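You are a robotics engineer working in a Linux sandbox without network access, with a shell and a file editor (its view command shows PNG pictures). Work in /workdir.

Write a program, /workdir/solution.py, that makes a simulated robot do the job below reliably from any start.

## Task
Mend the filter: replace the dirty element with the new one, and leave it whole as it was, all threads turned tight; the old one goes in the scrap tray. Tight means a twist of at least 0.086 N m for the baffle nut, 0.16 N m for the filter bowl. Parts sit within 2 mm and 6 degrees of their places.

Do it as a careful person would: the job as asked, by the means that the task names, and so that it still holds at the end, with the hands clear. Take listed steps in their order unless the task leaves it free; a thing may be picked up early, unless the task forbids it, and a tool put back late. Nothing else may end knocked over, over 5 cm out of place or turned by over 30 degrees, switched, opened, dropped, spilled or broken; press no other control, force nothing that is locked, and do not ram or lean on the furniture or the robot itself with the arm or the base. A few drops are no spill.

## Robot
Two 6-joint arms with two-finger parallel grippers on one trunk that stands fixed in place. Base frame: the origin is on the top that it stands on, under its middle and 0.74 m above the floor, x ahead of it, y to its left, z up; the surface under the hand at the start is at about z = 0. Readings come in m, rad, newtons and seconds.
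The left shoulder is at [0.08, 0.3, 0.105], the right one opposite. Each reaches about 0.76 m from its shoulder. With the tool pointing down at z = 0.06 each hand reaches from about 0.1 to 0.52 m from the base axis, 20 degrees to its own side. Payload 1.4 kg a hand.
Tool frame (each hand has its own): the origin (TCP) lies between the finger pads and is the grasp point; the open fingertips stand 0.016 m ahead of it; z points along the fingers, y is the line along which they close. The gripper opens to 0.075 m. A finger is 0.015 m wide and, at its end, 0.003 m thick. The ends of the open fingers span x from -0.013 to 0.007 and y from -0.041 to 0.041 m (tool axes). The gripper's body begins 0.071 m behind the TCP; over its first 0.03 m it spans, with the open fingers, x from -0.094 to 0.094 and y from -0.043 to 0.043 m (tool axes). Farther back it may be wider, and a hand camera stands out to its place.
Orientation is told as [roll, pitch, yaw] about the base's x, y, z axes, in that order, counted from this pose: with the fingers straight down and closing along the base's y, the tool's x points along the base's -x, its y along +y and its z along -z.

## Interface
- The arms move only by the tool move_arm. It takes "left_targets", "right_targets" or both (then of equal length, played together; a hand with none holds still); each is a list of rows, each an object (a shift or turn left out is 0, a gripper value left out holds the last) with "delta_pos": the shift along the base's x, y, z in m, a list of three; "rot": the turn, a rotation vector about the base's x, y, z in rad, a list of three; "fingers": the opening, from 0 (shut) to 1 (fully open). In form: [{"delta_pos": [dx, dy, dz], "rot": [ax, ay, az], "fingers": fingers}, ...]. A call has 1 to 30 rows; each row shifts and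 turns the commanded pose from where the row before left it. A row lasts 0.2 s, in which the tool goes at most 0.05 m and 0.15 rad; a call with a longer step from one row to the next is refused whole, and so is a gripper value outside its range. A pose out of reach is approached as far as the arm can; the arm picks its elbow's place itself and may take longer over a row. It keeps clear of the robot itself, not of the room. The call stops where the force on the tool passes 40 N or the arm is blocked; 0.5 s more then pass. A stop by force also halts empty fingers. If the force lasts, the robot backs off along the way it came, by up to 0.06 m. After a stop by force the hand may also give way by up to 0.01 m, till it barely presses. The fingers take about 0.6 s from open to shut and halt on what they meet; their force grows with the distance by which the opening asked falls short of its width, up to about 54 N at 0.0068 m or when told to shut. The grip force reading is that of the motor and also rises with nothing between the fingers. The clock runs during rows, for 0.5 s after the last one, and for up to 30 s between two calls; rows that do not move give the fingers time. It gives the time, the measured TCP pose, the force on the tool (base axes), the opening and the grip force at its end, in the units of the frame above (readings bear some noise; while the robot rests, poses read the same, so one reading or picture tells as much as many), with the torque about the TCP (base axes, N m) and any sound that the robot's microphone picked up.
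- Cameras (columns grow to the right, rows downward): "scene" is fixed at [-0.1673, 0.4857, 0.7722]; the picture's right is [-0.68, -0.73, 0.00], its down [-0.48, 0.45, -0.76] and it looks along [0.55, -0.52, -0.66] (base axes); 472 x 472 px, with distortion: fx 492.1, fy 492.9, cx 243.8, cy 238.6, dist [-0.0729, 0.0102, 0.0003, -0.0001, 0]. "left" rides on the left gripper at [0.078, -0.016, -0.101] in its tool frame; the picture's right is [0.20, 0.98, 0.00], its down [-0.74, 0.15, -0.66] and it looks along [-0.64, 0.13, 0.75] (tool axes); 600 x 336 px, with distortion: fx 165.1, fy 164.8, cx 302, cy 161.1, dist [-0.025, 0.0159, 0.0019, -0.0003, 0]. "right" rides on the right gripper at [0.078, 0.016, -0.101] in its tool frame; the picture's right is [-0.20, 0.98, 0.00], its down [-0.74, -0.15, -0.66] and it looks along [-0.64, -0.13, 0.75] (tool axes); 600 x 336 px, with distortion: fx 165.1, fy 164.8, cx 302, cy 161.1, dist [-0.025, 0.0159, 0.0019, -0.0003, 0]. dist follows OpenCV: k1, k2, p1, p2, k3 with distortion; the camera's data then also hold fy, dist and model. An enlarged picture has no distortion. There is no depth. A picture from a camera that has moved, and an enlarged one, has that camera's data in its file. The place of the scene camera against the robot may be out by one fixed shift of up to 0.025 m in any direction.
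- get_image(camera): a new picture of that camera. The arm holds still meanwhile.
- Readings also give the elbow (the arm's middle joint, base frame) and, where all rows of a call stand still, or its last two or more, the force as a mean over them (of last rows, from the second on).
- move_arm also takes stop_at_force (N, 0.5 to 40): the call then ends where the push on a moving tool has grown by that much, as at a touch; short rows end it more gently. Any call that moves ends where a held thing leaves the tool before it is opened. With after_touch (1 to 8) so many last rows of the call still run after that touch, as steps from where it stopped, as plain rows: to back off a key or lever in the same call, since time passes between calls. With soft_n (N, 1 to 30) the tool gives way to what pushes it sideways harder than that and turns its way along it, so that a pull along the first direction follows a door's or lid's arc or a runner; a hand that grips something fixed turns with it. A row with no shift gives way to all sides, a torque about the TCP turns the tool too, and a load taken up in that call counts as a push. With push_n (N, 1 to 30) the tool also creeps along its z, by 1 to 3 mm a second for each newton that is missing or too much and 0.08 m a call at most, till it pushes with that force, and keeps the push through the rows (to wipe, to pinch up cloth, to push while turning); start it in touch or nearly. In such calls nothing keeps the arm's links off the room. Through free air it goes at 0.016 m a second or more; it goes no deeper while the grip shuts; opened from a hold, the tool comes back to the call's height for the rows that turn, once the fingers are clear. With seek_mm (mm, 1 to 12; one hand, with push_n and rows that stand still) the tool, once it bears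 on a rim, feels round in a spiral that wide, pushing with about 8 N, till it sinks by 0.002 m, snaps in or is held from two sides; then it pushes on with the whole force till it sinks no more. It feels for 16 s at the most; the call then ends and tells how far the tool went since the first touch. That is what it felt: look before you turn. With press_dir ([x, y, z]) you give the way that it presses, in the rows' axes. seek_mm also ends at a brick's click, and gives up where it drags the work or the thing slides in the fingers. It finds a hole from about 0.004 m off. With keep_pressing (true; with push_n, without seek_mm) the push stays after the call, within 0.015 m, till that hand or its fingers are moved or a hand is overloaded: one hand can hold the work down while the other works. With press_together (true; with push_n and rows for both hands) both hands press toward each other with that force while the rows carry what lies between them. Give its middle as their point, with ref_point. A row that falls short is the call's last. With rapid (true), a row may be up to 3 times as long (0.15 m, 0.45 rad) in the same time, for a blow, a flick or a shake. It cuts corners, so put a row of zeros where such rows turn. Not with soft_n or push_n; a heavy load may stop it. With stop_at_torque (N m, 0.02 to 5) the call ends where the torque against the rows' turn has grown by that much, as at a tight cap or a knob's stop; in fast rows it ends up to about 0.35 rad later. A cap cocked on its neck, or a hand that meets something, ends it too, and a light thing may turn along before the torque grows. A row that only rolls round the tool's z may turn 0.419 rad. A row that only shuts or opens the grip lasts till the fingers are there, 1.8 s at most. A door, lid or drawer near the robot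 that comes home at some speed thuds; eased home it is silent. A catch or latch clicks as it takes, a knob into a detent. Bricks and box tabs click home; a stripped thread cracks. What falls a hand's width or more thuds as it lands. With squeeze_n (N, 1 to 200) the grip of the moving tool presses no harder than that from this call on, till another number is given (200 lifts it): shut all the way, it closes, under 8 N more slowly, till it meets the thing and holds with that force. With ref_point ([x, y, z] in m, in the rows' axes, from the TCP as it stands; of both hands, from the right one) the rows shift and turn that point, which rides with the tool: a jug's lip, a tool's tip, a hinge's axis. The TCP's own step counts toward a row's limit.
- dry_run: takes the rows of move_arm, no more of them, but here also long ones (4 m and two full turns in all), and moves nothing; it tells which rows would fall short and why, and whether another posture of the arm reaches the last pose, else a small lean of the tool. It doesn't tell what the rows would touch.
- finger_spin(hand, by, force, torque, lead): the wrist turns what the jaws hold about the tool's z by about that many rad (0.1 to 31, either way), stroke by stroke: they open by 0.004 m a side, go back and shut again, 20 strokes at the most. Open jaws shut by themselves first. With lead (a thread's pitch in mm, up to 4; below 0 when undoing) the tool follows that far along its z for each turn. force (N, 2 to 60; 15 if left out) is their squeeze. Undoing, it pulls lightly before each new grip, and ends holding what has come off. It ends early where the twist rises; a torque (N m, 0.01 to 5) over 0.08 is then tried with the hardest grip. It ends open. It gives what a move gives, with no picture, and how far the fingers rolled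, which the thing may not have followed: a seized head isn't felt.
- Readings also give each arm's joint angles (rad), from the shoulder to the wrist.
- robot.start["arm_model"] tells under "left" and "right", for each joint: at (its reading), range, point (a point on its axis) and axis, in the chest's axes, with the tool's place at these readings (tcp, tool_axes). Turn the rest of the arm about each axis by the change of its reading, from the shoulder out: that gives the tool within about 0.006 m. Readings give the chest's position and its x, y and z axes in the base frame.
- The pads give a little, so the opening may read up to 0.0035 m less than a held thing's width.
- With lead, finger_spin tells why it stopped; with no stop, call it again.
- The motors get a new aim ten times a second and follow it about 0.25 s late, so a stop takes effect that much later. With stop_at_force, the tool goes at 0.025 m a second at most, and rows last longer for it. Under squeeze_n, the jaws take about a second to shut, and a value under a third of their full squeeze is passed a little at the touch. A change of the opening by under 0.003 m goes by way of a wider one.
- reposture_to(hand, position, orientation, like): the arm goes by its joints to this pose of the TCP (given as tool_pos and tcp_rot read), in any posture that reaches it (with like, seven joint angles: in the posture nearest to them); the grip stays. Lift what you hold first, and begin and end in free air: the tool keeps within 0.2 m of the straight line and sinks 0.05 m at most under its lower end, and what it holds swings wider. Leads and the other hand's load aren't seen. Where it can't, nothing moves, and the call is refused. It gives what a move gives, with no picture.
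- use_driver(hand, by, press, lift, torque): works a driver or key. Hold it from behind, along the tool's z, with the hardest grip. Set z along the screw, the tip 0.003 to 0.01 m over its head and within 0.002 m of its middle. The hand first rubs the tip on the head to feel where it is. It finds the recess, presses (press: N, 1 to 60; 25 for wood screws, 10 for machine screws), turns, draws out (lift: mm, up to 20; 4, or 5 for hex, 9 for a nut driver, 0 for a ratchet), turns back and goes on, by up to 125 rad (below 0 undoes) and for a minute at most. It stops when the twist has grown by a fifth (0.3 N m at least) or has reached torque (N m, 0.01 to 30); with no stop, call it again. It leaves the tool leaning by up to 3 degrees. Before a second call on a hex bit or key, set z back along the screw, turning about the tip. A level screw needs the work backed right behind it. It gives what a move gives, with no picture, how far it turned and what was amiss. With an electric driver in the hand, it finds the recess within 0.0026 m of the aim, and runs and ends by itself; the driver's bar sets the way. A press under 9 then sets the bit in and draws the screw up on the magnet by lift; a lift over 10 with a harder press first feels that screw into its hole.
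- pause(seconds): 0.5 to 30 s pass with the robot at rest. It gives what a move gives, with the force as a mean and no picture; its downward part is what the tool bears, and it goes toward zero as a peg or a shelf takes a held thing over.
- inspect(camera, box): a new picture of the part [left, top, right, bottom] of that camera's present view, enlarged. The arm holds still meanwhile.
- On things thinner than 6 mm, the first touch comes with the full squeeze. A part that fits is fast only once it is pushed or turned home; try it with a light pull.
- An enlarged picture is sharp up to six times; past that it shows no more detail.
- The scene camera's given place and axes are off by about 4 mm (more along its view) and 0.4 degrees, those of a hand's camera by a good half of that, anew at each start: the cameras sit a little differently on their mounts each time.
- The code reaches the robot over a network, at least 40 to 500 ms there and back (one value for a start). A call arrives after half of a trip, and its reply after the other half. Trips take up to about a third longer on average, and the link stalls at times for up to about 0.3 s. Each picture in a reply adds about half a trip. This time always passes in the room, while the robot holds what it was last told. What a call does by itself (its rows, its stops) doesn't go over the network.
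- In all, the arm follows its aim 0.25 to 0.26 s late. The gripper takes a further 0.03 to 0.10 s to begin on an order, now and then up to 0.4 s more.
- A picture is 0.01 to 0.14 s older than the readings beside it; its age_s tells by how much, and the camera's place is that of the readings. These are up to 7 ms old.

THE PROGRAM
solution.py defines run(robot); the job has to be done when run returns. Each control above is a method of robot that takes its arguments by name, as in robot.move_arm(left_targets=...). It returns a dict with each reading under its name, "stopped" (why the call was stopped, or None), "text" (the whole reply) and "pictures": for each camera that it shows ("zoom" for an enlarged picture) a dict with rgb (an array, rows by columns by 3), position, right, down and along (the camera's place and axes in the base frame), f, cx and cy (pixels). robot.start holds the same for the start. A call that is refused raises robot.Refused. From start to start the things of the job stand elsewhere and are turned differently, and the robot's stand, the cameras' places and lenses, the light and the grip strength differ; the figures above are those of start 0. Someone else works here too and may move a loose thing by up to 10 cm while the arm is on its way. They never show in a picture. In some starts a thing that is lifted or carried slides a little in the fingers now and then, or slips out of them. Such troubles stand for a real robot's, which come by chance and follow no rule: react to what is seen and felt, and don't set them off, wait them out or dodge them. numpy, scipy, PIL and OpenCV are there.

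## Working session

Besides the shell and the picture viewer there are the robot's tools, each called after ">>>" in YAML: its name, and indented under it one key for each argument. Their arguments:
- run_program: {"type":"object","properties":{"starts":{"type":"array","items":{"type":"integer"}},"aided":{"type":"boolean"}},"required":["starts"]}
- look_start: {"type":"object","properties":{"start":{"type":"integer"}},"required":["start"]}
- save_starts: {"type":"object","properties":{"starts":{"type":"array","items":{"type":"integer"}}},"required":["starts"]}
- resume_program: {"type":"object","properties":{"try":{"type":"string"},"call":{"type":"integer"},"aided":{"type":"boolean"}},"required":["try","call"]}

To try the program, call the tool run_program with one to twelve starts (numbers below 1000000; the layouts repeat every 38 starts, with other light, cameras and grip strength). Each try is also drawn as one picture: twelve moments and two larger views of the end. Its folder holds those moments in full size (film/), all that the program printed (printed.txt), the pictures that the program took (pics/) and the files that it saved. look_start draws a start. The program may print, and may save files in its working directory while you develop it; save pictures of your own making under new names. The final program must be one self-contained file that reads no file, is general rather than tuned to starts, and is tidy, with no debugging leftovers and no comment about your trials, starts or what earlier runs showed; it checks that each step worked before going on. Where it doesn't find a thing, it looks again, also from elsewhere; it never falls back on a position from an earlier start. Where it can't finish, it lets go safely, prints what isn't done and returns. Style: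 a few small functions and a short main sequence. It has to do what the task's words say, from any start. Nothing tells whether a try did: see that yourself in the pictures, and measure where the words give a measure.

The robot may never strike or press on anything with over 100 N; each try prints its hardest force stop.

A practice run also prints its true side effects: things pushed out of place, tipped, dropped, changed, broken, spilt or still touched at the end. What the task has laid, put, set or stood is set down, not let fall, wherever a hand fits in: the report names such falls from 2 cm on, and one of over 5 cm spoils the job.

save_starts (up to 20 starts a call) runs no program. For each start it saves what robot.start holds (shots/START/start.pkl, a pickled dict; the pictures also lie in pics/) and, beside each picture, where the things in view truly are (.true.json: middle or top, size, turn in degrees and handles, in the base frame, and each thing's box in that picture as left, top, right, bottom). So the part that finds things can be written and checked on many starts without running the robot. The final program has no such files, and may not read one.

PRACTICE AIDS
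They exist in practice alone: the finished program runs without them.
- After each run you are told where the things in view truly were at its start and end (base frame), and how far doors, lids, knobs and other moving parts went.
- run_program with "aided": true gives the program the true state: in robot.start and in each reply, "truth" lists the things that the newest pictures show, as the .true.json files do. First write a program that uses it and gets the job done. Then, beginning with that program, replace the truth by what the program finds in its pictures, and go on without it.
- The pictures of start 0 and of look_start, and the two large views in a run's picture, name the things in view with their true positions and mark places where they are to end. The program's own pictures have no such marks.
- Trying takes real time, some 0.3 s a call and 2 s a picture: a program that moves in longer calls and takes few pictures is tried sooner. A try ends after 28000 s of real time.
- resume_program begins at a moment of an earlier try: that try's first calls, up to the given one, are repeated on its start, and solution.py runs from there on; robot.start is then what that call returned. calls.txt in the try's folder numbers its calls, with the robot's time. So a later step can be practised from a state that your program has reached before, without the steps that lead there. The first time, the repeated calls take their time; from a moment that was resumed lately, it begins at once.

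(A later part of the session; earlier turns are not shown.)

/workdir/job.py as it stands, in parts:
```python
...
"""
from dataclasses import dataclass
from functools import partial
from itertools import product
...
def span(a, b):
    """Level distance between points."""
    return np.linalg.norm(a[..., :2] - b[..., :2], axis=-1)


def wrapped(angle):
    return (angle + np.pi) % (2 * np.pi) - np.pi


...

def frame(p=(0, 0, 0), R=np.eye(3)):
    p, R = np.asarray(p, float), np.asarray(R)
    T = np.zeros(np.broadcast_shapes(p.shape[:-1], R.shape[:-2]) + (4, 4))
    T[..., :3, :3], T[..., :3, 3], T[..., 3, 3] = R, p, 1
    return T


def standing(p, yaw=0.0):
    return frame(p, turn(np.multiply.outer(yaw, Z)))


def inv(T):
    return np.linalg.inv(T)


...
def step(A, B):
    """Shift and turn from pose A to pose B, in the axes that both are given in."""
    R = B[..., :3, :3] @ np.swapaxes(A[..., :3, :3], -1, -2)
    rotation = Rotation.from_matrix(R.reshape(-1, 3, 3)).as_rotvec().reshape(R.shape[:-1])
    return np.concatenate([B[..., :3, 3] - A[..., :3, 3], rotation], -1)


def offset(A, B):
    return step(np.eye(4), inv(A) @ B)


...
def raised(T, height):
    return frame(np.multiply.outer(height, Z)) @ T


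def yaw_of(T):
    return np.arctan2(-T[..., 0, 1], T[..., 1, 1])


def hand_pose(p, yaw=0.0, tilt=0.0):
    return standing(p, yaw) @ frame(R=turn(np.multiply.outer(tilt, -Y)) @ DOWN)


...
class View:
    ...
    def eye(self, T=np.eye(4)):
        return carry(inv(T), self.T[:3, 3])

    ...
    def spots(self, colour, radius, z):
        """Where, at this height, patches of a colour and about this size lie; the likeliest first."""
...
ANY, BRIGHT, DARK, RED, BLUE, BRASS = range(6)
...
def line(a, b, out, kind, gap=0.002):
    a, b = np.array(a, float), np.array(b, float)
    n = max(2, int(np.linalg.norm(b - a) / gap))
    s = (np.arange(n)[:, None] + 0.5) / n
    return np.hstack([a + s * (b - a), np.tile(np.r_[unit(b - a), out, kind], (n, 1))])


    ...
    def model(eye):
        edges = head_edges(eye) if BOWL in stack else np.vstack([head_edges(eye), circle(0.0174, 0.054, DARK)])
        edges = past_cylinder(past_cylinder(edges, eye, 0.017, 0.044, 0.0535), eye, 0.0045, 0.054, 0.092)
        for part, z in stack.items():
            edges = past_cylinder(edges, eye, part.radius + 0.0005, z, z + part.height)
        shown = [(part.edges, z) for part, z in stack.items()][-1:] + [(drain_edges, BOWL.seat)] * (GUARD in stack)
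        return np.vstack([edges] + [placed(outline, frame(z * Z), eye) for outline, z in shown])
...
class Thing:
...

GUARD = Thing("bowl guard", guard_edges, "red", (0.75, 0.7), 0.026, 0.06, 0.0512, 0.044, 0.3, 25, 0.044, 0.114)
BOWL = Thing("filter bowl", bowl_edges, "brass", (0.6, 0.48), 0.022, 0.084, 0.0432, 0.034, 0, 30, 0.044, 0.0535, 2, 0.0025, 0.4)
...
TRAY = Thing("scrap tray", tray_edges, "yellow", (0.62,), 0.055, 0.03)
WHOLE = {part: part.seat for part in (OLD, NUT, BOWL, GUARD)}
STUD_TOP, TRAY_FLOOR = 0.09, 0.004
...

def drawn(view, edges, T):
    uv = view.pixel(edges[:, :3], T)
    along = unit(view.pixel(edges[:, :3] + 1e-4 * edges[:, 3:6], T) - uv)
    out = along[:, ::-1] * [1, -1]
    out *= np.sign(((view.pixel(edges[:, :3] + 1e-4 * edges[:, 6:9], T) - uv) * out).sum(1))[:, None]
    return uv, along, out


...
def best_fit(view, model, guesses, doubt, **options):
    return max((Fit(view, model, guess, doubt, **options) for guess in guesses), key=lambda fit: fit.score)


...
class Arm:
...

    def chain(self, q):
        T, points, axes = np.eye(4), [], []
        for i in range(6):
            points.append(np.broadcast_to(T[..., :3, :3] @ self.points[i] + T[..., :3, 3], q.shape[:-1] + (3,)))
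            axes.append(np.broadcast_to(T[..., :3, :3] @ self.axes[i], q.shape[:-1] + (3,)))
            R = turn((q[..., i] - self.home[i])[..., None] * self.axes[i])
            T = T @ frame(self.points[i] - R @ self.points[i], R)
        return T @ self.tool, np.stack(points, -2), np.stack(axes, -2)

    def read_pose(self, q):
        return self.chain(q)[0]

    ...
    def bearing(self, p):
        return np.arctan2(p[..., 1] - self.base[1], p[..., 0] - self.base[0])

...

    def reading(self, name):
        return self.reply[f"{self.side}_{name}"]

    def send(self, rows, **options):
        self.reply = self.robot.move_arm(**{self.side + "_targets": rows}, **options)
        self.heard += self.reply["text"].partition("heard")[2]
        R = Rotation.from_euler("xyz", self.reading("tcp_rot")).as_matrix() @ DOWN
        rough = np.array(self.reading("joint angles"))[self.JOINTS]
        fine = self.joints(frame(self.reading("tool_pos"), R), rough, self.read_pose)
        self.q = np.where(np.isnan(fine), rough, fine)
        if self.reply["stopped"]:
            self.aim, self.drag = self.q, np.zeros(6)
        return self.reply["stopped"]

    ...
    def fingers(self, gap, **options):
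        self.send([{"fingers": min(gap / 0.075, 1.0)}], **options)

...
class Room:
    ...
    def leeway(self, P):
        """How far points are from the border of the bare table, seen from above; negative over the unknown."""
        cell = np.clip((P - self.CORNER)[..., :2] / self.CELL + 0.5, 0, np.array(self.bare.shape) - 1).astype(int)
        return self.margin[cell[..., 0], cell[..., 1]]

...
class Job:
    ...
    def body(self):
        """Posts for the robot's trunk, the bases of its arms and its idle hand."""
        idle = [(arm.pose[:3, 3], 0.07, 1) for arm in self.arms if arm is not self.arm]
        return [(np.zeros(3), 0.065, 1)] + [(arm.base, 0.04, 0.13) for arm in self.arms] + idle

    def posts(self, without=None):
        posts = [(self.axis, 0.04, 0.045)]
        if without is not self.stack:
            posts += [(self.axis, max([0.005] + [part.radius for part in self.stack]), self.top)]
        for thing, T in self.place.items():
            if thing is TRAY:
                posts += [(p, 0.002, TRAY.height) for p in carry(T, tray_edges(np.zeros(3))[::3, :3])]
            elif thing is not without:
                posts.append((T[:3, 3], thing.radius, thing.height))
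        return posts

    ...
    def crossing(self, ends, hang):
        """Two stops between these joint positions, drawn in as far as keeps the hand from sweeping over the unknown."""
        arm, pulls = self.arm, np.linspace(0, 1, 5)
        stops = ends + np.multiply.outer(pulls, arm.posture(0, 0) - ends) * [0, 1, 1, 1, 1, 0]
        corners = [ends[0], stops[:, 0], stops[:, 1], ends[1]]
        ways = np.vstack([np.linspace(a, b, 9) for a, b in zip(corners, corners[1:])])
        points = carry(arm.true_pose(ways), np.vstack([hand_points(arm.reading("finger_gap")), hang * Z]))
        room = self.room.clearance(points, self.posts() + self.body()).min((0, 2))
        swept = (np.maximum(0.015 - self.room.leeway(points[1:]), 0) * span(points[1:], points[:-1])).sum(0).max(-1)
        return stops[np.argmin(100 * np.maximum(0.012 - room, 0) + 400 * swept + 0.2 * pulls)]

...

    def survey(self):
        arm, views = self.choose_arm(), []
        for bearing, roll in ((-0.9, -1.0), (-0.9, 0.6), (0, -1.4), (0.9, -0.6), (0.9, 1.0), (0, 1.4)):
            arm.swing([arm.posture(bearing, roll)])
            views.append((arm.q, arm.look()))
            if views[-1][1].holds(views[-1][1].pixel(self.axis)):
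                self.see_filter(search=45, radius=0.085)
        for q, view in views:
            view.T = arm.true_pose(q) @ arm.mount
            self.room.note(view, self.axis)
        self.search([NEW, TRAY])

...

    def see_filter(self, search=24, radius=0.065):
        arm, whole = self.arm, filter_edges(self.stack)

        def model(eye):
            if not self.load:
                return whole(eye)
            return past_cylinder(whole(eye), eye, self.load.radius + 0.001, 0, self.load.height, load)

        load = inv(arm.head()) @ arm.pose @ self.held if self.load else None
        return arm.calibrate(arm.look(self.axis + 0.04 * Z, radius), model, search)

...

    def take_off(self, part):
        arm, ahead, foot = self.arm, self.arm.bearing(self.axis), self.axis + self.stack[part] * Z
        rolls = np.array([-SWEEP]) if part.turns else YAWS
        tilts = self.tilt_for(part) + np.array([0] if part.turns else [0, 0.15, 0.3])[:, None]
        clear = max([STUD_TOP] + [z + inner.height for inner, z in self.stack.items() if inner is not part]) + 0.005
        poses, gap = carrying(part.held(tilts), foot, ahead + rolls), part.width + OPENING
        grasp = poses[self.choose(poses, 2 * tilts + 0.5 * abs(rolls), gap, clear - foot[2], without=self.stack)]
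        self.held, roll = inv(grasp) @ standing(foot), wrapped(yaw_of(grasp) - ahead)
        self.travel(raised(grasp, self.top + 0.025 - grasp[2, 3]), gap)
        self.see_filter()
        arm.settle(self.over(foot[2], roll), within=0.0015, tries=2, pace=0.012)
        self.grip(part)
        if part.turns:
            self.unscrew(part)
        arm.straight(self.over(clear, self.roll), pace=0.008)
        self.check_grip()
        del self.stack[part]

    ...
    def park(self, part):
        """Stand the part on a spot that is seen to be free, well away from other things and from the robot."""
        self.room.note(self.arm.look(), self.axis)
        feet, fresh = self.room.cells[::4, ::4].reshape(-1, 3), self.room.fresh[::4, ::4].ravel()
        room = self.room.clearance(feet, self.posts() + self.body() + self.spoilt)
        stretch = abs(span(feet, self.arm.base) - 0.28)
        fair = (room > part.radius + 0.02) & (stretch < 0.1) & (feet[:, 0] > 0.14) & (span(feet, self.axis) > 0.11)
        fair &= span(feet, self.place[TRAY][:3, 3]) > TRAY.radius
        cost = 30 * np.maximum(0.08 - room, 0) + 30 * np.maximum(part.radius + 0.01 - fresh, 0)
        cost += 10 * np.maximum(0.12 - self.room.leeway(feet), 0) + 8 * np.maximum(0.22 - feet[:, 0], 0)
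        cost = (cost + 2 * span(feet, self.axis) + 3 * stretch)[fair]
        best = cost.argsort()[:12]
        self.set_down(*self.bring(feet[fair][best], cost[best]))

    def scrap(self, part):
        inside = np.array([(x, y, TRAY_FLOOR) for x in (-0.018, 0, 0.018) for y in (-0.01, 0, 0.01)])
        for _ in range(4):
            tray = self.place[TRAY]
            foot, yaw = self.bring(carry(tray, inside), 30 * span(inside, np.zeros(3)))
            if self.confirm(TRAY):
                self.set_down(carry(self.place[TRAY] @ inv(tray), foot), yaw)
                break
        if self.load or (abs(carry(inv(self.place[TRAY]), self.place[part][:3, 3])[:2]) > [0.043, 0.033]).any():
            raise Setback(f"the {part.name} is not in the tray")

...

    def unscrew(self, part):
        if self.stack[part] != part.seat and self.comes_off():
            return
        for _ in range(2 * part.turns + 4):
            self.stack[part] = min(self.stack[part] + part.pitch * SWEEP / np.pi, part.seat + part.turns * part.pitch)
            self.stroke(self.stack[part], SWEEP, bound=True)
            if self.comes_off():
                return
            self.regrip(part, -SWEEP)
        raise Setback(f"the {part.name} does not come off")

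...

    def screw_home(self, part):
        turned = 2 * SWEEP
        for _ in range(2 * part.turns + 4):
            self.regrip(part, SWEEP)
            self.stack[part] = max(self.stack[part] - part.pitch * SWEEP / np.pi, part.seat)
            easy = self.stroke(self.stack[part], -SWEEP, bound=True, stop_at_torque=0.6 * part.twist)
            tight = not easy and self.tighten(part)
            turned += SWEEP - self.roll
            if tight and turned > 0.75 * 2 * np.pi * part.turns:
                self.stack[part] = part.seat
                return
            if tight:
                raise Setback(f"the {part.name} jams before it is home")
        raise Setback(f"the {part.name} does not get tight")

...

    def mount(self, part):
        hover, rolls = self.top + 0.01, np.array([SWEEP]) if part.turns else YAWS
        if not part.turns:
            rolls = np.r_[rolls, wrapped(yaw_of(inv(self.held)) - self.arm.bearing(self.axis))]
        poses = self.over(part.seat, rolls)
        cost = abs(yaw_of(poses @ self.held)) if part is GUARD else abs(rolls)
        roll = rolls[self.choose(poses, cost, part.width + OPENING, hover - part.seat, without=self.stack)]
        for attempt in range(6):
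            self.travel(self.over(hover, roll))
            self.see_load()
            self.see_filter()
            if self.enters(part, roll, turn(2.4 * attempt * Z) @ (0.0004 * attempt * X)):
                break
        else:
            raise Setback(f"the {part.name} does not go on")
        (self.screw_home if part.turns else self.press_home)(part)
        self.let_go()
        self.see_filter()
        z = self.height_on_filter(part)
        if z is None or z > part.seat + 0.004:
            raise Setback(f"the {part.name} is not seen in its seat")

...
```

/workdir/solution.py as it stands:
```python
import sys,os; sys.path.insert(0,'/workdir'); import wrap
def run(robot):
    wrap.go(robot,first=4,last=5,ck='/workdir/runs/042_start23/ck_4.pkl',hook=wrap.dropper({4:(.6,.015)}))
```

```bash
cd /workdir && python3 -m pyflakes job.py 2>&1 | head; python3 - <<'E'
import ast,re
s=open('job.py').read();t=ast.parse(s)
for n in ast.walk(t):
    if isinstance(n,(ast.FunctionDef,ast.ClassDef)):
        c=len(re.findall(r'\b'+n.name+r'\b',s))
        if c<2: print('unused',n.name)
        if isinstance(n,ast.FunctionDef) and n.end_lineno-n.lineno>20: print('long',n.name,n.end_lineno-n.lineno+1)
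for n in t.body:
    if isinstance(n,ast.Assign):
        for x in ast.walk(n.targets[0]):
            if isinstance(x,ast.Name) and len(re.findall(r'\b'+x.id+r'\b',s))<2: print('unused',x.id)
print(max(map(len,s.split('\n'))),sum(len(l)>120 for l in s.split('\n')))
E
grep -n "open(\|print(\|truth\|start [0-9]" job.py; awk 'length>120 {print NR": "$0}' job.py
```

```text
python3.13: No module named pyflakes
unused run
long __init__ 27
long follow 26
long pick_up 24
128 16
1245:                print(f"Setback with the {part.name}: {setback}")
1256:                print(f"Setback in withdrawing: {trouble}")
1280:        print("The filter is mended.")
1282:        print(f"Stopped: {trouble}. Not done: " + "; ".join(name for name, _ in todo) + ".")
297:     return np.vstack([line(m - b * along, m + b * along, out, BRASS, 0.003) for m, (out, along, _, b) in zip(middles, sides)])
362: BOWL = Thing("filter bowl", bowl_edges, "brass", (0.6, 0.48), 0.022, 0.084, 0.0432, 0.034, 0, 30, 0.044, 0.0535, 2, 0.0025, 0.4)
363: NUT = Thing("baffle nut", nut_edges, "black", (0.9, 0.85), 0.0145, 0.018, 0.0192, 0.024, 0, 36, 0.082, 0.09, 6, 0.00125, 0.24)
393:     colour = np.mean([cv2.remap(view.log, at, None, cv2.INTER_LINEAR, borderMode=cv2.BORDER_REPLICATE) for at in scans], 0)
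408:     du, dv = [np.pad(cv2.Sobel(small, cv2.CV_32F, *d, scale=-0.25), [(2 * m, 2 * m)] * 2 + [(0, 0)]) for d in ((1, 0), (0, 1))]
472:         self.home, self.range, points, axes = (np.array(model[key])[self.JOINTS] for key in ("at", "range", "point", "axis"))
548:         """Whether the robot would let the hand come down to this pose, and a little past, without meeting its own body."""
580:         last, limit = self.aim - self.FRICTION * self.drag, np.array([0.048, 0.147]) * (3 if options.get("rapid") else 1)
587:                 aims += list(np.linspace(aims[-1], aim, int(max(np.linalg.norm(d.reshape(2, 3), axis=1) / limit)) + 2)[1:])
683:         """Forget the errors and look for the filter by its red guard. Unlike a drawing of it, it has table around it."""
700:     finger = [(0.006, 0.003, 0.016), (-0.003, 0.003, 0.016), (-0.013, 0.006, 0), (-0.03, 0.01, -0.02), (-0.05, 0.015, -0.038),
803:         cost = cost + 150 * np.maximum(0.02 - np.minimum(room, own), 0) + 10 * np.maximum(0.08 - np.minimum(slack, lifted), 0)
883:         toward = [] if last is None else [(np.clip(arm.bearing(last[:3, 3]), -1.2, 1.2), roll) for roll in (1.4, -1.4, 0)]
898:             spots = [spot for spot in wide.spots(colour, radius, height) if span(spot, self.axis) > 0.035 and spot[0] > 0]
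935:         fit = best_fit(view, part.edges, raised(seat, np.array([0, 0.007])), [0.001, 0.001, 0.004, 0.01, 0.01, 1e-4], search=24)
987:             self.held = inv(self.arm.pose) @ standing(self.axis + self.stack[part] * Z, yaw_of(self.arm.pose @ self.held))
```

```bash
cd /workdir && cp job.py job_v6.py && python3 - <<'E'
s=open('job.py').read()
def rep(a,b):
    global s
    assert s.count(a)==1,a
    s=s.replace(a,b)
rep('''    return np.vstack([line(m - b * along, m + b * along, out, BRASS, 0.003) for m, (out, along, _, b) in zip(middles, sides)])
''','''    return np.vstack([line(middle - b * along, middle + b * along, out, BRASS, 0.003)
                      for middle, (out, along, _, b) in zip(middles, sides)])
''')
rep(s[s.index('GUARD = Thing('):s.index('WHOLE = {')],'''GUARD = Thing("bowl guard", guard_edges, "red", match=(0.75, 0.7), radius=0.026, height=0.06,
              width=0.0512, grip=0.044, tilt=0.3, squeeze=25, seat=0.044, mouth=0.114)
BOWL = Thing("filter bowl", bowl_edges, "brass", match=(0.6, 0.48), radius=0.022, height=0.084,
             width=0.0432, grip=0.034, squeeze=30, seat=0.044, mouth=0.0535, turns=2, pitch=0.0025, twist=0.4)
NUT = Thing("baffle nut", nut_edges, "black", match=(0.9, 0.85), radius=0.0145, height=0.018,
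            width=0.0192, grip=0.024, squeeze=36, seat=0.082, mouth=0.09, turns=6, pitch=0.00125, twist=0.24)
OLD = Thing("dirty element", element_edges, "brown", match=(0.76, 0.88), radius=0.012, height=0.028,
            width=0.0232, grip=0.023, tilt=0.3, squeeze=12, seat=0.054, mouth=0.09)
NEW = replace(OLD, name="new element", colour="white")
TRAY = Thing("scrap tray", tray_edges, "yellow", match=(0.62,), radius=0.055, height=0.03)
''')
rep("from dataclasses import dataclass\n","from dataclasses import dataclass, replace\n")
rep('''    colour = np.mean([cv2.remap(view.log, at, None, cv2.INTER_LINEAR, borderMode=cv2.BORDER_REPLICATE) for at in scans], 0)
''','''    colour = sum(cv2.remap(view.log, at, None, cv2.INTER_LINEAR, borderMode=cv2.BORDER_REPLICATE) for at in scans) / 3
''')
rep('''    du, dv = [np.pad(cv2.Sobel(small, cv2.CV_32F, *d, scale=-0.25), [(2 * m, 2 * m)] * 2 + [(0, 0)]) for d in ((1, 0), (0, 1))]
''','''    border = [(2 * m, 2 * m), (2 * m, 2 * m), (0, 0)]
    du, dv = [np.pad(cv2.Sobel(small, cv2.CV_32F, *order, scale=-0.25), border) for order in ((1, 0), (0, 1))]
''')
rep('''        self.home, self.range, points, axes = (np.array(model[key])[self.JOINTS] for key in ("at", "range", "point", "axis"))
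''','''        self.home, self.range, points, axes = (np.array(model[key])[self.JOINTS]
                                               for key in ("at", "range", "point", "axis"))
''')
rep('''"""Whether the robot would let the hand come down to this pose, and a little past, without meeting its own body."""''',
    '''"""Whether the hand can come down to this pose, and a little past, without meeting the robot's own body."""''')
rep('''        last, limit = self.aim - self.FRICTION * self.drag, np.array([0.048, 0.147]) * (3 if options.get("rapid") else 1)
        while len(path):
            aims = [self.aim]
            while len(path) and len(aims) < 28:
                self.drag = np.clip(self.drag + (path[0] - last) / 0.003, -1, 1)
                aim = path[0] + self.FRICTION * self.drag
                d = step(*self.read_pose(np.array([aims[-1], aim])))
                aims += list(np.linspace(aims[-1], aim, int(max(np.linalg.norm(d.reshape(2, 3), axis=1) / limit)) + 2)[1:])
                last, path = path[0], path[1:]
''','''        last = self.aim - self.FRICTION * self.drag
        while len(path):
            aims = [self.aim]
            while len(path) and len(aims) < 28:
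                self.drag = np.clip(self.drag + (path[0] - last) / 0.003, -1, 1)
                aims += self.divided(aims[-1], path[0] + self.FRICTION * self.drag, options.get("rapid"))
                last, path = path[0], path[1:]
''')
rep('''    def reading(self, name):''','''    def divided(self, a, b, rapid):
        """The way from one joint position to another, in steps that each fit in a row."""
        sizes = np.linalg.norm(step(*self.read_pose(np.array([a, b]))).reshape(2, 3), axis=1)
        return list(np.linspace(a, b, int(max(sizes / [0.048, 0.147]) / (3 if rapid else 1)) + 2)[1:])

    def reading(self, name):''')
rep('''"""Forget the errors and look for the filter by its red guard. Unlike a drawing of it, it has table around it."""''',
    '''"""Forget the errors and look for the filter by its red guard. Unlike a drawing of it, it stands on table."""''')
rep('''    finger = [(0.006, 0.003, 0.016), (-0.003, 0.003, 0.016), (-0.013, 0.006, 0), (-0.03, 0.01, -0.02), (-0.05, 0.015, -0.038),
              (-0.072, 0.018, -0.047), (-0.096, 0.02, -0.05), (0.006, 0.012, -0.02), (0.006, 0.028, -0.055)]
''','''    finger = [(0.006, 0.003, 0.016), (-0.003, 0.003, 0.016), (-0.013, 0.006, 0), (-0.03, 0.01, -0.02),
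              (-0.05, 0.015, -0.038), (-0.072, 0.018, -0.047), (-0.096, 0.02, -0.05), (0.006, 0.012, -0.02),
              (0.006, 0.028, -0.055)]
''')
rep('''        cost = cost + 150 * np.maximum(0.02 - np.minimum(room, own), 0) + 10 * np.maximum(0.08 - np.minimum(slack, lifted), 0)
''','''        cost = cost + 150 * lack(np.minimum(room, own), 0.02) + 10 * lack(np.minimum(slack, lifted), 0.08)
''')
rep('''def wrapped(angle):''','''def lack(value, wanted):
    return np.maximum(wanted - value, 0)


def wrapped(angle):''')
rep('''(np.maximum(0.015 - self.room.leeway(points[1:]), 0) * span''','''(lack(self.room.leeway(points[1:]), 0.015) * span''')
rep('''100 * np.maximum(0.012 - room, 0) + 400''','''100 * lack(room, 0.012) + 400''')
rep('''        cost = 30 * np.maximum(0.08 - room, 0) + 30 * np.maximum(part.radius + 0.01 - fresh, 0)
        cost += 10 * np.maximum(0.12 - self.room.leeway(feet), 0) + 8 * np.maximum(0.22 - feet[:, 0], 0)
''','''        cost = 30 * lack(room, 0.08) + 30 * lack(fresh, part.radius + 0.01)
        cost += 10 * lack(self.room.leeway(feet), 0.12) + 8 * lack(feet[:, 0], 0.22)
''')
rep('''        toward = [] if last is None else [(np.clip(arm.bearing(last[:3, 3]), -1.2, 1.2), roll) for roll in (1.4, -1.4, 0)]
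''','''        toward = [] if last is None else [*product([np.clip(arm.bearing(last[:3, 3]), -1.2, 1.2)], (1.4, -1.4, 0))]
''')
rep('''            spots = [spot for spot in wide.spots(colour, radius, height) if span(spot, self.axis) > 0.035 and spot[0] > 0]
''','''            spots = [p for p in wide.spots(colour, radius, height) if span(p, self.axis) > 0.035 and p[0] > 0]
''')
rep('''        fit = best_fit(view, part.edges, raised(seat, np.array([0, 0.007])), [0.001, 0.001, 0.004, 0.01, 0.01, 1e-4], search=24)
''','''        guesses = raised(seat, np.array([0, 0.007]))
        fit = best_fit(view, part.edges, guesses, [0.001, 0.001, 0.004, 0.01, 0.01, 1e-4], search=24)
''')
rep('''            self.held = inv(self.arm.pose) @ standing(self.axis + self.stack[part] * Z, yaw_of(self.arm.pose @ self.held))
''','''            hand = self.arm.pose
            self.held = inv(hand) @ standing(self.axis + self.stack[part] * Z, yaw_of(hand @ self.held))
''')
# docstrings
for head,doc in [
 ('def frame(p=(0, 0, 0), R=np.eye(3)):','Poses are 4 x 4 matrices; most helpers also take arrays of them.'),
 ('def offset(A, B):',"Shift and turn from pose A to pose B, in A's own axes."),
 ('def hand_pose(p, yaw=0.0, tilt=0.0):','The hand at a point, pointing down but for a tilt in the plane of its flat fingers.'),
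 ('def drawn(view, edges, T):','Where edges fall in the picture, with their directions along and outward.'),
 ('    def chain(self, q):',"The tool's pose, and a point and direction for each joint's axis, at these joint readings."),
 ('    def send(self, rows, **options):','Run rows and take the new readings; gives why the call was stopped, if it was.'),
 ('    def posts(self, without=None):','Upright cylinders, as (foot, radius, height), for the things on the table.'),
 ('    def survey(self):','Find the filter, map the table around the working arm, and find the new element and the tray.'),
 ('    def see_filter(self, search=24, radius=0.065):',"Correct the arm's errors by a fresh look at the filter."),
 ('    def take_off(self, part):','Grip the outermost part, unscrew it if it has a thread, and lift it off the filter.'),
 ('    def scrap(self, part):','Stand the part in the tray, and see that it is there.'),
 ('    def unscrew(self, part):','Turn stroke by stroke until the part lets itself be lifted.'),
 ('    def screw_home(self, part):','Turn stroke by stroke until the part is tight; that must not come much before the end of its thread.'),
 ('    def mount(self, part):','Put the part on the filter, fasten it, and see that it sits.'),
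 ]:
    ind=' '*(len(head)-len(head.lstrip())+4)
    rep(head+'\n',head+'\n'+ind+'"""'+doc+'"""\n')
open('job.py','w').write(s)
E
awk 'length>120 {print NR": "$0}' job.py; python3 -c "import job; print(job.NEW)"; python3 - <<'E'
import sys;sys.path.insert(0,'/workdir')
import job,job_v6,dataclasses as d
for n in 'GUARD BOWL NUT OLD NEW TRAY'.split():
    a,b=d.asdict(getattr(job,n)),d.asdict(getattr(job_v6,n));a['edges']=a['edges'].__name__;b['edges']=b['edges'].__name__;print(n,a==b)
E
cp job.py solution.py
```

```text
Thing(name='new element', edges=<function element_edges at 0x7f112da8d300>, colour='white', match=(0.76, 0.88), radius=0.012, height=0.028, width=0.0232, grip=0.023, tilt=0.3, squeeze=12, seat=0.054, mouth=0.09, turns=0, pitch=0, twist=0)
GUARD True
BOWL True
NUT True
OLD True
NEW True
TRAY True
```

>>> run_program:
  starts: [200,203,206,209,212,215,218,221,224,227,230,233]

```text
start 200: the program ran to its end; ended at 657 s after 403 calls; force stops 0; side effects: none; picture: runs/044_start200/film.png
truly, at the start (base frame, m): new element middle [0.152, 0.038, 0.014], turned 11.0 degrees; baffle nut middle [0.318, 0.025, 0.091], turned -90.0 degrees; filter bowl middle [0.318, 0.025, 0.086], turned -90.0 degrees; bowl guard middle [0.318, 0.025, 0.074], turned -90.0 degrees; dirty element middle [0.318, 0.025, 0.068], turned -90.0 degrees; scrap tray top [0.267, -0.088, 0.004], turned 91.0 degrees; green lens middle [0.278, 0.395, 0.029], turned 90.0 degrees; buzzer middle [0.368, 0.46, 0.014], turned 90.0 degrees; red lens middle [0.248, 0.48, 0.029], turned 90.0 degrees; air filter leaflet middle [0.555, -0.083, 0.133], turned -94.0 degrees; scrap tray middle [0.267, -0.088, 0.015], turned -89.0 degrees; signal tower leaflet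 middle [0.587, 0.585, 0.133], turned -90.0 degrees
truly, at the end (base frame, m): new element middle [0.318, 0.025, 0.068], turned 34.0 degrees; baffle nut middle [0.318, 0.025, 0.091], turned -67.0 degrees; filter bowl middle [0.318, 0.025, 0.086], turned 57.0 degrees; bowl guard middle [0.318, 0.025, 0.074], turned -90.0 degrees; dirty element middle [0.267, -0.088, 0.018], turned -46.0 degrees; scrap tray top [0.267, -0.088, 0.004], turned 91.0 degrees; green lens middle [0.278, 0.395, 0.029], turned 90.0 degrees; red lens middle [0.248, 0.48, 0.029], turned 90.0 degrees; buzzer middle [0.368, 0.46, 0.014], turned 90.0 degrees; scrap tray middle [0.267, -0.088, 0.015], turned -89.0 degrees; air filter leaflet middle [0.555, -0.083, 0.133], turned -94.0 degrees; signal tower leaflet middle [0.587, 0.585, 0.133], turned -90.0 degrees
The filter is mended.

start 203: the program ran to its end; ended at 624 s after 401 calls; force stops 0; side effects: none; picture: runs/044_start203/film.png
truly, at the start (base frame, m): new element middle [0.152, 0.061, 0.014], turned 144.0 degrees; baffle nut middle [0.318, 0.025, 0.091], turned -90.0 degrees; filter bowl middle [0.318, 0.025, 0.086], turned -90.0 degrees; bowl guard middle [0.318, 0.025, 0.074], turned -90.0 degrees; dirty element middle [0.318, 0.025, 0.068], turned -90.0 degrees; scrap tray top [0.223, -0.107, 0.004], turned 129.0 degrees; green lens middle [0.278, 0.395, 0.029], turned 90.0 degrees; buzzer middle [0.368, 0.46, 0.014], turned 90.0 degrees; red lens middle [0.248, 0.48, 0.029], turned 90.0 degrees; scrap tray middle [0.223, -0.107, 0.015], turned -51.0 degrees; air filter leaflet middle [0.564, -0.062, 0.133], turned -91.0 degrees; signal tower leaflet middle [0.587, 0.585, 0.133], turned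 -90.0 degrees
truly, at the end (base frame, m): new element middle [0.318, 0.025, 0.068], turned 166.0 degrees; baffle nut middle [0.318, 0.025, 0.091], turned -61.0 degrees; filter bowl middle [0.318, 0.025, 0.086], turned 59.0 degrees; bowl guard middle [0.318, 0.025, 0.074], turned -86.0 degrees; dirty element middle [0.22, -0.114, 0.018], turned 171.0 degrees; scrap tray top [0.223, -0.107, 0.004], turned 129.0 degrees; green lens middle [0.278, 0.395, 0.029], turned 90.0 degrees; red lens middle [0.248, 0.48, 0.029], turned 90.0 degrees; buzzer middle [0.368, 0.46, 0.014], turned 90.0 degrees; scrap tray middle [0.223, -0.107, 0.015], turned -51.0 degrees; air filter leaflet middle [0.564, -0.062, 0.133], turned -91.0 degrees; signal tower leaflet middle [0.587, 0.585, 0.133], turned -90.0 degrees
The filter is mended.

start 206: the program ran to its end; ended at 544 s after 358 calls; force stops 0; side effects: none; picture: runs/044_start206/film.png
truly, at the start (base frame, m): new element middle [0.269, -0.206, 0.014], turned 83.0 degrees; baffle nut middle [0.318, -0.325, 0.091], turned -90.0 degrees; filter bowl middle [0.318, -0.325, 0.086], turned -90.0 degrees; bowl guard middle [0.318, -0.325, 0.074], turned -90.0 degrees; dirty element middle [0.318, -0.325, 0.068], turned -90.0 degrees; scrap tray top [0.328, -0.431, 0.004], turned 81.0 degrees; air filter leaflet middle [0.526, -0.389, 0.133], turned -80.0 degrees; scrap tray middle [0.328, -0.431, 0.015], turned -99.0 degrees; signal tower leaflet middle [0.587, 0.235, 0.133], turned -90.0 degrees; buzzer middle [0.368, 0.11, 0.014], turned 90.0 degrees; red lens middle [0.248, 0.13, 0.029], turned 90.0 degrees; green lens middle [0.278, 0.045, 0.029], turned 90.0 degrees
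truly, at the end (base frame, m): new element middle [0.318, -0.325, 0.068], turned 53.0 degrees; baffle nut middle [0.318, -0.325, 0.091], turned -61.0 degrees; filter bowl middle [0.318, -0.325, 0.086], turned 59.0 degrees; bowl guard middle [0.318, -0.325, 0.074], turned -89.0 degrees; dirty element middle [0.328, -0.431, 0.018], turned -94.0 degrees; scrap tray top [0.328, -0.431, 0.004], turned 81.0 degrees; red lens middle [0.248, 0.13, 0.029], turned 90.0 degrees; scrap tray middle [0.328, -0.431, 0.015], turned -99.0 degrees; buzzer middle [0.368, 0.11, 0.014], turned 90.0 degrees; air filter leaflet middle [0.526, -0.389, 0.133], turned -80.0 degrees; green lens middle [0.278, 0.045, 0.029], turned 90.0 degrees; signal tower leaflet middle [0.587, 0.235, 0.133], turned -90.0 degrees
The filter is mended.

start 209: the program ran to its end; ended at 596 s after 362 calls; force stops 0; side effects: none; picture: runs/044_start209/film.png
truly, at the start (base frame, m): new element middle [0.367, 0.162, 0.014], turned 31.0 degrees; baffle nut middle [0.368, 0.075, 0.091], turned -90.0 degrees; filter bowl middle [0.368, 0.075, 0.086], turned -90.0 degrees; bowl guard middle [0.368, 0.075, 0.074], turned -90.0 degrees; dirty element middle [0.368, 0.075, 0.068], turned -90.0 degrees; scrap tray top [0.25, -0.09, 0.004], turned 118.0 degrees; green lens middle [0.328, 0.445, 0.029], turned 90.0 degrees; air filter leaflet middle [0.525, 0.129, 0.133], turned -94.0 degrees; buzzer middle [0.418, 0.51, 0.014], turned 90.0 degrees; red lens middle [0.298, 0.53, 0.029], turned 90.0 degrees; scrap tray middle [0.25, -0.09, 0.015], turned -62.0 degrees; signal tower leaflet middle [0.637, 0.635, 0.133], turned -90.0 degrees
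truly, at the end (base frame, m): new element middle [0.368, 0.075, 0.068], turned 72.0 degrees; baffle nut middle [0.368, 0.075, 0.091], turned -66.0 degrees; filter bowl middle [0.368, 0.075, 0.086], turned 56.0 degrees; bowl guard middle [0.368, 0.075, 0.074], turned -90.0 degrees; dirty element middle [0.249, -0.09, 0.018], turned 174.0 degrees; scrap tray top [0.25, -0.09, 0.004], turned 118.0 degrees; green lens middle [0.328, 0.445, 0.029], turned 90.0 degrees; scrap tray middle [0.25, -0.09, 0.015], turned -62.0 degrees; air filter leaflet middle [0.525, 0.129, 0.133], turned -94.0 degrees
The filter is mended.

start 212: the program ran to its end; ended at 596 s after 379 calls; force stops 0; side effects: none; picture: runs/044_start212/film.png
truly, at the start (base frame, m): new element middle [0.149, 0.055, 0.014], turned 67.0 degrees; baffle nut middle [0.368, 0.075, 0.091], turned -90.0 degrees; filter bowl middle [0.368, 0.075, 0.086], turned -90.0 degrees; bowl guard middle [0.368, 0.075, 0.074], turned -90.0 degrees; dirty element middle [0.368, 0.075, 0.068], turned -90.0 degrees; scrap tray top [0.301, -0.101, 0.004], turned 61.0 degrees; green lens middle [0.328, 0.445, 0.029], turned 90.0 degrees; buzzer middle [0.418, 0.51, 0.014], turned 90.0 degrees; scrap tray middle [0.301, -0.101, 0.015], turned -119.0 degrees; red lens middle [0.298, 0.53, 0.029], turned 90.0 degrees; air filter leaflet middle [0.56, 0.029, 0.133], turned -106.0 degrees; signal tower leaflet middle [0.637, 0.635, 0.133], turned -90.0 degrees
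truly, at the end (base frame, m): new element middle [0.368, 0.075, 0.068], turned 101.0 degrees; baffle nut middle [0.368, 0.075, 0.091], turned -62.0 degrees; filter bowl middle [0.368, 0.075, 0.086], turned -23.0 degrees; bowl guard middle [0.368, 0.075, 0.074], turned -88.0 degrees; dirty element middle [0.305, -0.104, 0.018], turned -95.0 degrees; scrap tray top [0.302, -0.101, 0.004], turned 61.0 degrees; green lens middle [0.328, 0.445, 0.029], turned 90.0 degrees; scrap tray middle [0.302, -0.101, 0.015], turned -119.0 degrees; red lens middle [0.298, 0.53, 0.029], turned 90.0 degrees; buzzer middle [0.418, 0.51, 0.014], turned 90.0 degrees; air filter leaflet middle [0.56, 0.029, 0.133], turned -106.0 degrees
The filter is mended.

start 215: the program ran to its end; ended at 644 s after 385 calls; force stops 0; side effects: none; picture: runs/044_start215/film.png
truly, at the start (base frame, m): new element middle [0.293, -0.061, 0.014], turned 64.0 degrees; baffle nut middle [0.318, 0.025, 0.091], turned -90.0 degrees; filter bowl middle [0.318, 0.025, 0.086], turned -90.0 degrees; bowl guard middle [0.318, 0.025, 0.074], turned -90.0 degrees; dirty element middle [0.318, 0.025, 0.068], turned -90.0 degrees; scrap tray top [0.206, 0.059, 0.004], turned -124.0 degrees; green lens middle [0.278, 0.395, 0.029], turned 90.0 degrees; buzzer middle [0.368, 0.46, 0.014], turned 90.0 degrees; air filter leaflet middle [0.511, -0.071, 0.133], turned -84.0 degrees; red lens middle [0.248, 0.48, 0.029], turned 90.0 degrees; scrap tray middle [0.206, 0.059, 0.015], turned 56.0 degrees; signal tower leaflet middle [0.587, 0.585, 0.133], turned -90.0 degrees
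truly, at the end (base frame, m): new element middle [0.318, 0.025, 0.068], turned 82.0 degrees; baffle nut middle [0.318, 0.025, 0.091], turned -166.0 degrees; filter bowl middle [0.318, 0.025, 0.086], turned 57.0 degrees; bowl guard middle [0.318, 0.025, 0.074], turned -86.0 degrees; dirty element middle [0.208, 0.061, 0.018], turned -85.0 degrees; scrap tray top [0.206, 0.059, 0.004], turned -124.0 degrees; green lens middle [0.278, 0.395, 0.029], turned 90.0 degrees; red lens middle [0.248, 0.48, 0.029], turned 90.0 degrees; scrap tray middle [0.206, 0.059, 0.015], turned 56.0 degrees; air filter leaflet middle [0.511, -0.071, 0.133], turned -84.0 degrees; signal tower leaflet middle [0.587, 0.585, 0.133], turned -90.0 degrees
The filter is mended.

start 218: the program ran to its end; ended at 749 s after 405 calls; force stops 0; side effects: none; picture: runs/044_start218/film.png
truly, at the start (base frame, m): new element middle [0.237, 0.139, 0.014], turned 119.0 degrees; baffle nut middle [0.318, 0.025, 0.091], turned -90.0 degrees; filter bowl middle [0.318, 0.025, 0.086], turned -90.0 degrees; bowl guard middle [0.318, 0.025, 0.074], turned -90.0 degrees; dirty element middle [0.318, 0.025, 0.068], turned -90.0 degrees; scrap tray top [0.253, -0.1, 0.004], turned 78.0 degrees; green lens middle [0.278, 0.395, 0.029], turned 90.0 degrees; buzzer middle [0.368, 0.46, 0.014], turned 90.0 degrees; red lens middle [0.248, 0.48, 0.029], turned 90.0 degrees; scrap tray middle [0.253, -0.1, 0.015], turned -102.0 degrees; air filter leaflet middle [0.524, 0.07, 0.133], turned -79.0 degrees; signal tower leaflet middle [0.587, 0.585, 0.133], turned -90.0 degrees
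truly, at the end (base frame, m): new element middle [0.318, 0.025, 0.068], turned 90.0 degrees; baffle nut middle [0.318, 0.025, 0.091], turned 15.0 degrees; filter bowl middle [0.318, 0.025, 0.086], turned 59.0 degrees; bowl guard middle [0.318, 0.025, 0.074], turned -90.0 degrees; dirty element middle [0.253, -0.1, 0.018], turned -48.0 degrees; scrap tray top [0.253, -0.1, 0.004], turned 78.0 degrees; green lens middle [0.278, 0.395, 0.029], turned 90.0 degrees; red lens middle [0.248, 0.48, 0.029], turned 90.0 degrees; scrap tray middle [0.253, -0.1, 0.015], turned -102.0 degrees; air filter leaflet middle [0.524, 0.07, 0.133], turned -79.0 degrees; signal tower leaflet middle [0.587, 0.585, 0.133], turned -90.0 degrees
The filter is mended.

start 221: the program ran to its end; ended at 616 s after 380 calls; force stops 0; side effects: none; picture: runs/044_start221/film.png
truly, at the start (base frame, m): new element middle [0.244, -0.233, 0.014], turned -7.0 degrees; baffle nut middle [0.318, -0.275, 0.091], turned -90.0 degrees; filter bowl middle [0.318, -0.275, 0.086], turned -90.0 degrees; bowl guard middle [0.318, -0.275, 0.074], turned -90.0 degrees; dirty element middle [0.318, -0.275, 0.068], turned -90.0 degrees; scrap tray top [0.282, -0.392, 0.004], turned 56.0 degrees; air filter leaflet middle [0.502, -0.246, 0.133], turned -78.0 degrees; buzzer middle [0.368, 0.16, 0.014], turned 90.0 degrees; signal tower leaflet middle [0.587, 0.285, 0.133], turned -90.0 degrees; scrap tray middle [0.282, -0.392, 0.015], turned -124.0 degrees; green lens middle [0.278, 0.095, 0.029], turned 90.0 degrees
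truly, at the end (base frame, m): new element middle [0.318, -0.275, 0.068], turned 13.0 degrees; baffle nut middle [0.318, -0.275, 0.091], turned -60.0 degrees; filter bowl middle [0.318, -0.275, 0.086], turned 56.0 degrees; bowl guard middle [0.318, -0.275, 0.074], turned -91.0 degrees; dirty element middle [0.287, -0.393, 0.018], turned -138.0 degrees; scrap tray top [0.282, -0.393, 0.004], turned 56.0 degrees; red lens middle [0.248, 0.18, 0.029], turned 90.0 degrees; scrap tray middle [0.282, -0.393, 0.015], turned -124.0 degrees; buzzer middle [0.368, 0.16, 0.014], turned 90.0 degrees; green lens middle [0.278, 0.095, 0.029], turned 90.0 degrees; air filter leaflet middle [0.502, -0.246, 0.133], turned -78.0 degrees; signal tower leaflet middle [0.587, 0.285, 0.133], turned -90.0 degrees
The filter is mended.

start 224: the program ran to its end; ended at 644 s after 366 calls; force stops 0; side effects: none; picture: runs/044_start224/film.png
truly, at the start (base frame, m): new element middle [0.249, -0.204, 0.014], turned 166.0 degrees; baffle nut middle [0.268, -0.375, 0.091], turned -90.0 degrees; filter bowl middle [0.268, -0.375, 0.086], turned -90.0 degrees; bowl guard middle [0.268, -0.375, 0.074], turned -90.0 degrees; dirty element middle [0.268, -0.375, 0.068], turned -90.0 degrees; air filter leaflet middle [0.451, -0.341, 0.133], turned -90.0 degrees; signal tower leaflet middle [0.537, 0.185, 0.133], turned -90.0 degrees; buzzer middle [0.318, 0.06, 0.014], turned 90.0 degrees; scrap tray middle [0.137, -0.474, 0.015], turned -90.0 degrees; red lens middle [0.198, 0.08, 0.029], turned 90.0 degrees; green lens middle [0.228, -0.005, 0.029], turned 90.0 degrees
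truly, at the end (base frame, m): new element middle [0.268, -0.375, 0.068], turned 120.0 degrees; baffle nut middle [0.268, -0.375, 0.091], turned -65.0 degrees; filter bowl middle [0.268, -0.375, 0.086], turned 61.0 degrees; bowl guard middle [0.268, -0.375, 0.074], turned -90.0 degrees; dirty element middle [0.141, -0.474, 0.018], turned -75.0 degrees; scrap tray top [0.137, -0.474, 0.004], turned 90.0 degrees; air filter leaflet middle [0.451, -0.341, 0.133], turned -90.0 degrees; red lens middle [0.198, 0.08, 0.029], turned 90.0 degrees; scrap tray middle [0.137, -0.474, 0.015], turned -90.0 degrees; buzzer middle [0.318, 0.06, 0.014], turned 90.0 degrees; signal tower leaflet middle [0.537, 0.185, 0.133], turned -90.0 degrees; green lens middle [0.228, -0.005, 0.029], turned 90.0 degrees
The filter is mended.

start 227: the program ran to its end; ended at 564 s after 375 calls; force stops 0; side effects: none; picture: runs/044_start227/film.png
truly, at the start (base frame, m): new element middle [0.377, -0.071, 0.014], turned -173.0 degrees; baffle nut middle [0.368, 0.075, 0.091], turned -90.0 degrees; filter bowl middle [0.368, 0.075, 0.086], turned -90.0 degrees; bowl guard middle [0.368, 0.075, 0.074], turned -90.0 degrees; dirty element middle [0.368, 0.075, 0.068], turned -90.0 degrees; scrap tray top [0.285, -0.094, 0.004], turned 69.0 degrees; green lens middle [0.328, 0.445, 0.029], turned 90.0 degrees; air filter leaflet middle [0.553, 0.139, 0.133], turned -79.0 degrees; buzzer middle [0.418, 0.51, 0.014], turned 90.0 degrees; scrap tray middle [0.285, -0.094, 0.015], turned -111.0 degrees; red lens middle [0.298, 0.53, 0.029], turned 90.0 degrees; signal tower leaflet middle [0.637, 0.635, 0.133], turned -90.0 degrees
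truly, at the end (base frame, m): new element middle [0.368, 0.076, 0.068], turned 170.0 degrees; baffle nut middle [0.368, 0.075, 0.091], turned -60.0 degrees; filter bowl middle [0.368, 0.075, 0.086], turned 56.0 degrees; bowl guard middle [0.368, 0.075, 0.074], turned -90.0 degrees; dirty element middle [0.286, -0.095, 0.018], turned -72.0 degrees; scrap tray top [0.285, -0.094, 0.004], turned 69.0 degrees; green lens middle [0.328, 0.445, 0.029], turned 90.0 degrees; scrap tray middle [0.285, -0.094, 0.015], turned -111.0 degrees; red lens middle [0.298, 0.53, 0.029], turned 90.0 degrees; buzzer middle [0.418, 0.51, 0.014], turned 90.0 degrees; air filter leaflet middle [0.553, 0.139, 0.133], turned -79.0 degrees
The filter is mended.

start 230: the program ran to its end; ended at 712 s after 394 calls; force stops 0; side effects: none; picture: runs/044_start230/film.png
truly, at the start (base frame, m): new element middle [0.346, 0.052, 0.014], turned 159.0 degrees; baffle nut middle [0.318, -0.075, 0.091], turned -90.0 degrees; filter bowl middle [0.318, -0.075, 0.086], turned -90.0 degrees; bowl guard middle [0.318, -0.075, 0.074], turned -90.0 degrees; dirty element middle [0.318, -0.075, 0.068], turned -90.0 degrees; scrap tray top [0.17, -0.024, 0.004], turned 38.0 degrees; buzzer middle [0.368, 0.36, 0.014], turned 90.0 degrees; green lens middle [0.278, 0.295, 0.029], turned 90.0 degrees; red lens middle [0.248, 0.38, 0.029], turned 90.0 degrees; signal tower leaflet middle [0.587, 0.485, 0.133], turned -90.0 degrees; air filter leaflet middle [0.548, -0.043, 0.133], turned -83.0 degrees; scrap tray middle [0.17, -0.024, 0.015], turned -142.0 degrees
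truly, at the end (base frame, m): new element middle [0.318, -0.075, 0.068], turned 159.0 degrees; baffle nut middle [0.318, -0.075, 0.091], turned -52.0 degrees; filter bowl middle [0.318, -0.075, 0.086], turned 52.0 degrees; bowl guard middle [0.318, -0.075, 0.074], turned -90.0 degrees; dirty element middle [0.168, -0.022, 0.018], turned -5.0 degrees; scrap tray top [0.17, -0.024, 0.004], turned 38.0 degrees; green lens middle [0.278, 0.295, 0.029], turned 90.0 degrees; red lens middle [0.248, 0.38, 0.029], turned 90.0 degrees; buzzer middle [0.368, 0.36, 0.014], turned 90.0 degrees; scrap tray middle [0.17, -0.024, 0.015], turned -142.0 degrees; signal tower leaflet middle [0.587, 0.485, 0.133], turned -90.0 degrees; air filter leaflet middle [0.548, -0.043, 0.133], turned -83.0 degrees
The filter is mended.

start 233: the program ran to its end; ended at 548 s after 357 calls; force stops 0; side effects: none; picture: runs/044_start233/film.png
truly, at the start (base frame, m): new element middle [0.279, -0.135, 0.014], turned 27.0 degrees; baffle nut middle [0.368, -0.225, 0.091], turned -90.0 degrees; filter bowl middle [0.368, -0.225, 0.086], turned -90.0 degrees; bowl guard middle [0.368, -0.225, 0.074], turned -90.0 degrees; dirty element middle [0.368, -0.225, 0.068], turned -90.0 degrees; buzzer middle [0.418, 0.21, 0.014], turned 90.0 degrees; red lens middle [0.298, 0.23, 0.029], turned 90.0 degrees; air filter leaflet middle [0.567, -0.323, 0.133], turned -72.0 degrees; green lens middle [0.328, 0.145, 0.029], turned 90.0 degrees; scrap tray middle [0.215, -0.22, 0.015], turned 87.0 degrees; signal tower leaflet middle [0.637, 0.335, 0.133], turned -90.0 degrees
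truly, at the end (base frame, m): new element middle [0.368, -0.225, 0.068], turned 3.0 degrees; baffle nut middle [0.368, -0.225, 0.091], turned -68.0 degrees; filter bowl middle [0.368, -0.225, 0.086], turned 55.0 degrees; bowl guard middle [0.368, -0.225, 0.074], turned -90.0 degrees; dirty element middle [0.219, -0.22, 0.018], turned -108.0 degrees; scrap tray top [0.215, -0.22, 0.004], turned -93.0 degrees; red lens middle [0.298, 0.23, 0.029], turned 90.0 degrees; scrap tray middle [0.215, -0.22, 0.015], turned 87.0 degrees; green lens middle [0.328, 0.145, 0.029], turned 90.0 degrees; buzzer middle [0.418, 0.21, 0.014], turned 90.0 degrees; air filter leaflet middle [0.567, -0.323, 0.133], turned -72.0 degrees; signal tower leaflet middle [0.637, 0.335, 0.133], turned -90.0 degrees
The filter is mended.
```

```bash
cd /workdir && cmp job.py solution.py && cmp solution.py runs/044_start200/solution.py && echo same && cat runs/044_start*/printed.txt | sort | uniq -c && ls runs/044_start200/film && ls -d runs/*_start2[0-9][0-9] | tr '\n' ' '
```

```text
same
     12 The filter is mended.
00_0s.png
01_27s.png
02_63s.png
03_87s.png
04_127s.png
05_160s.png
06_220s.png
07_274s.png
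08_382s.png
09_474s.png
10_624s.png
11_657s.png
runs/044_start200 runs/044_start203 runs/044_start206 runs/044_start209 runs/044_start212 runs/044_start215 runs/044_start218 runs/044_start221 runs/044_start224 runs/044_start227 runs/044_start230 runs/044_start233 
```

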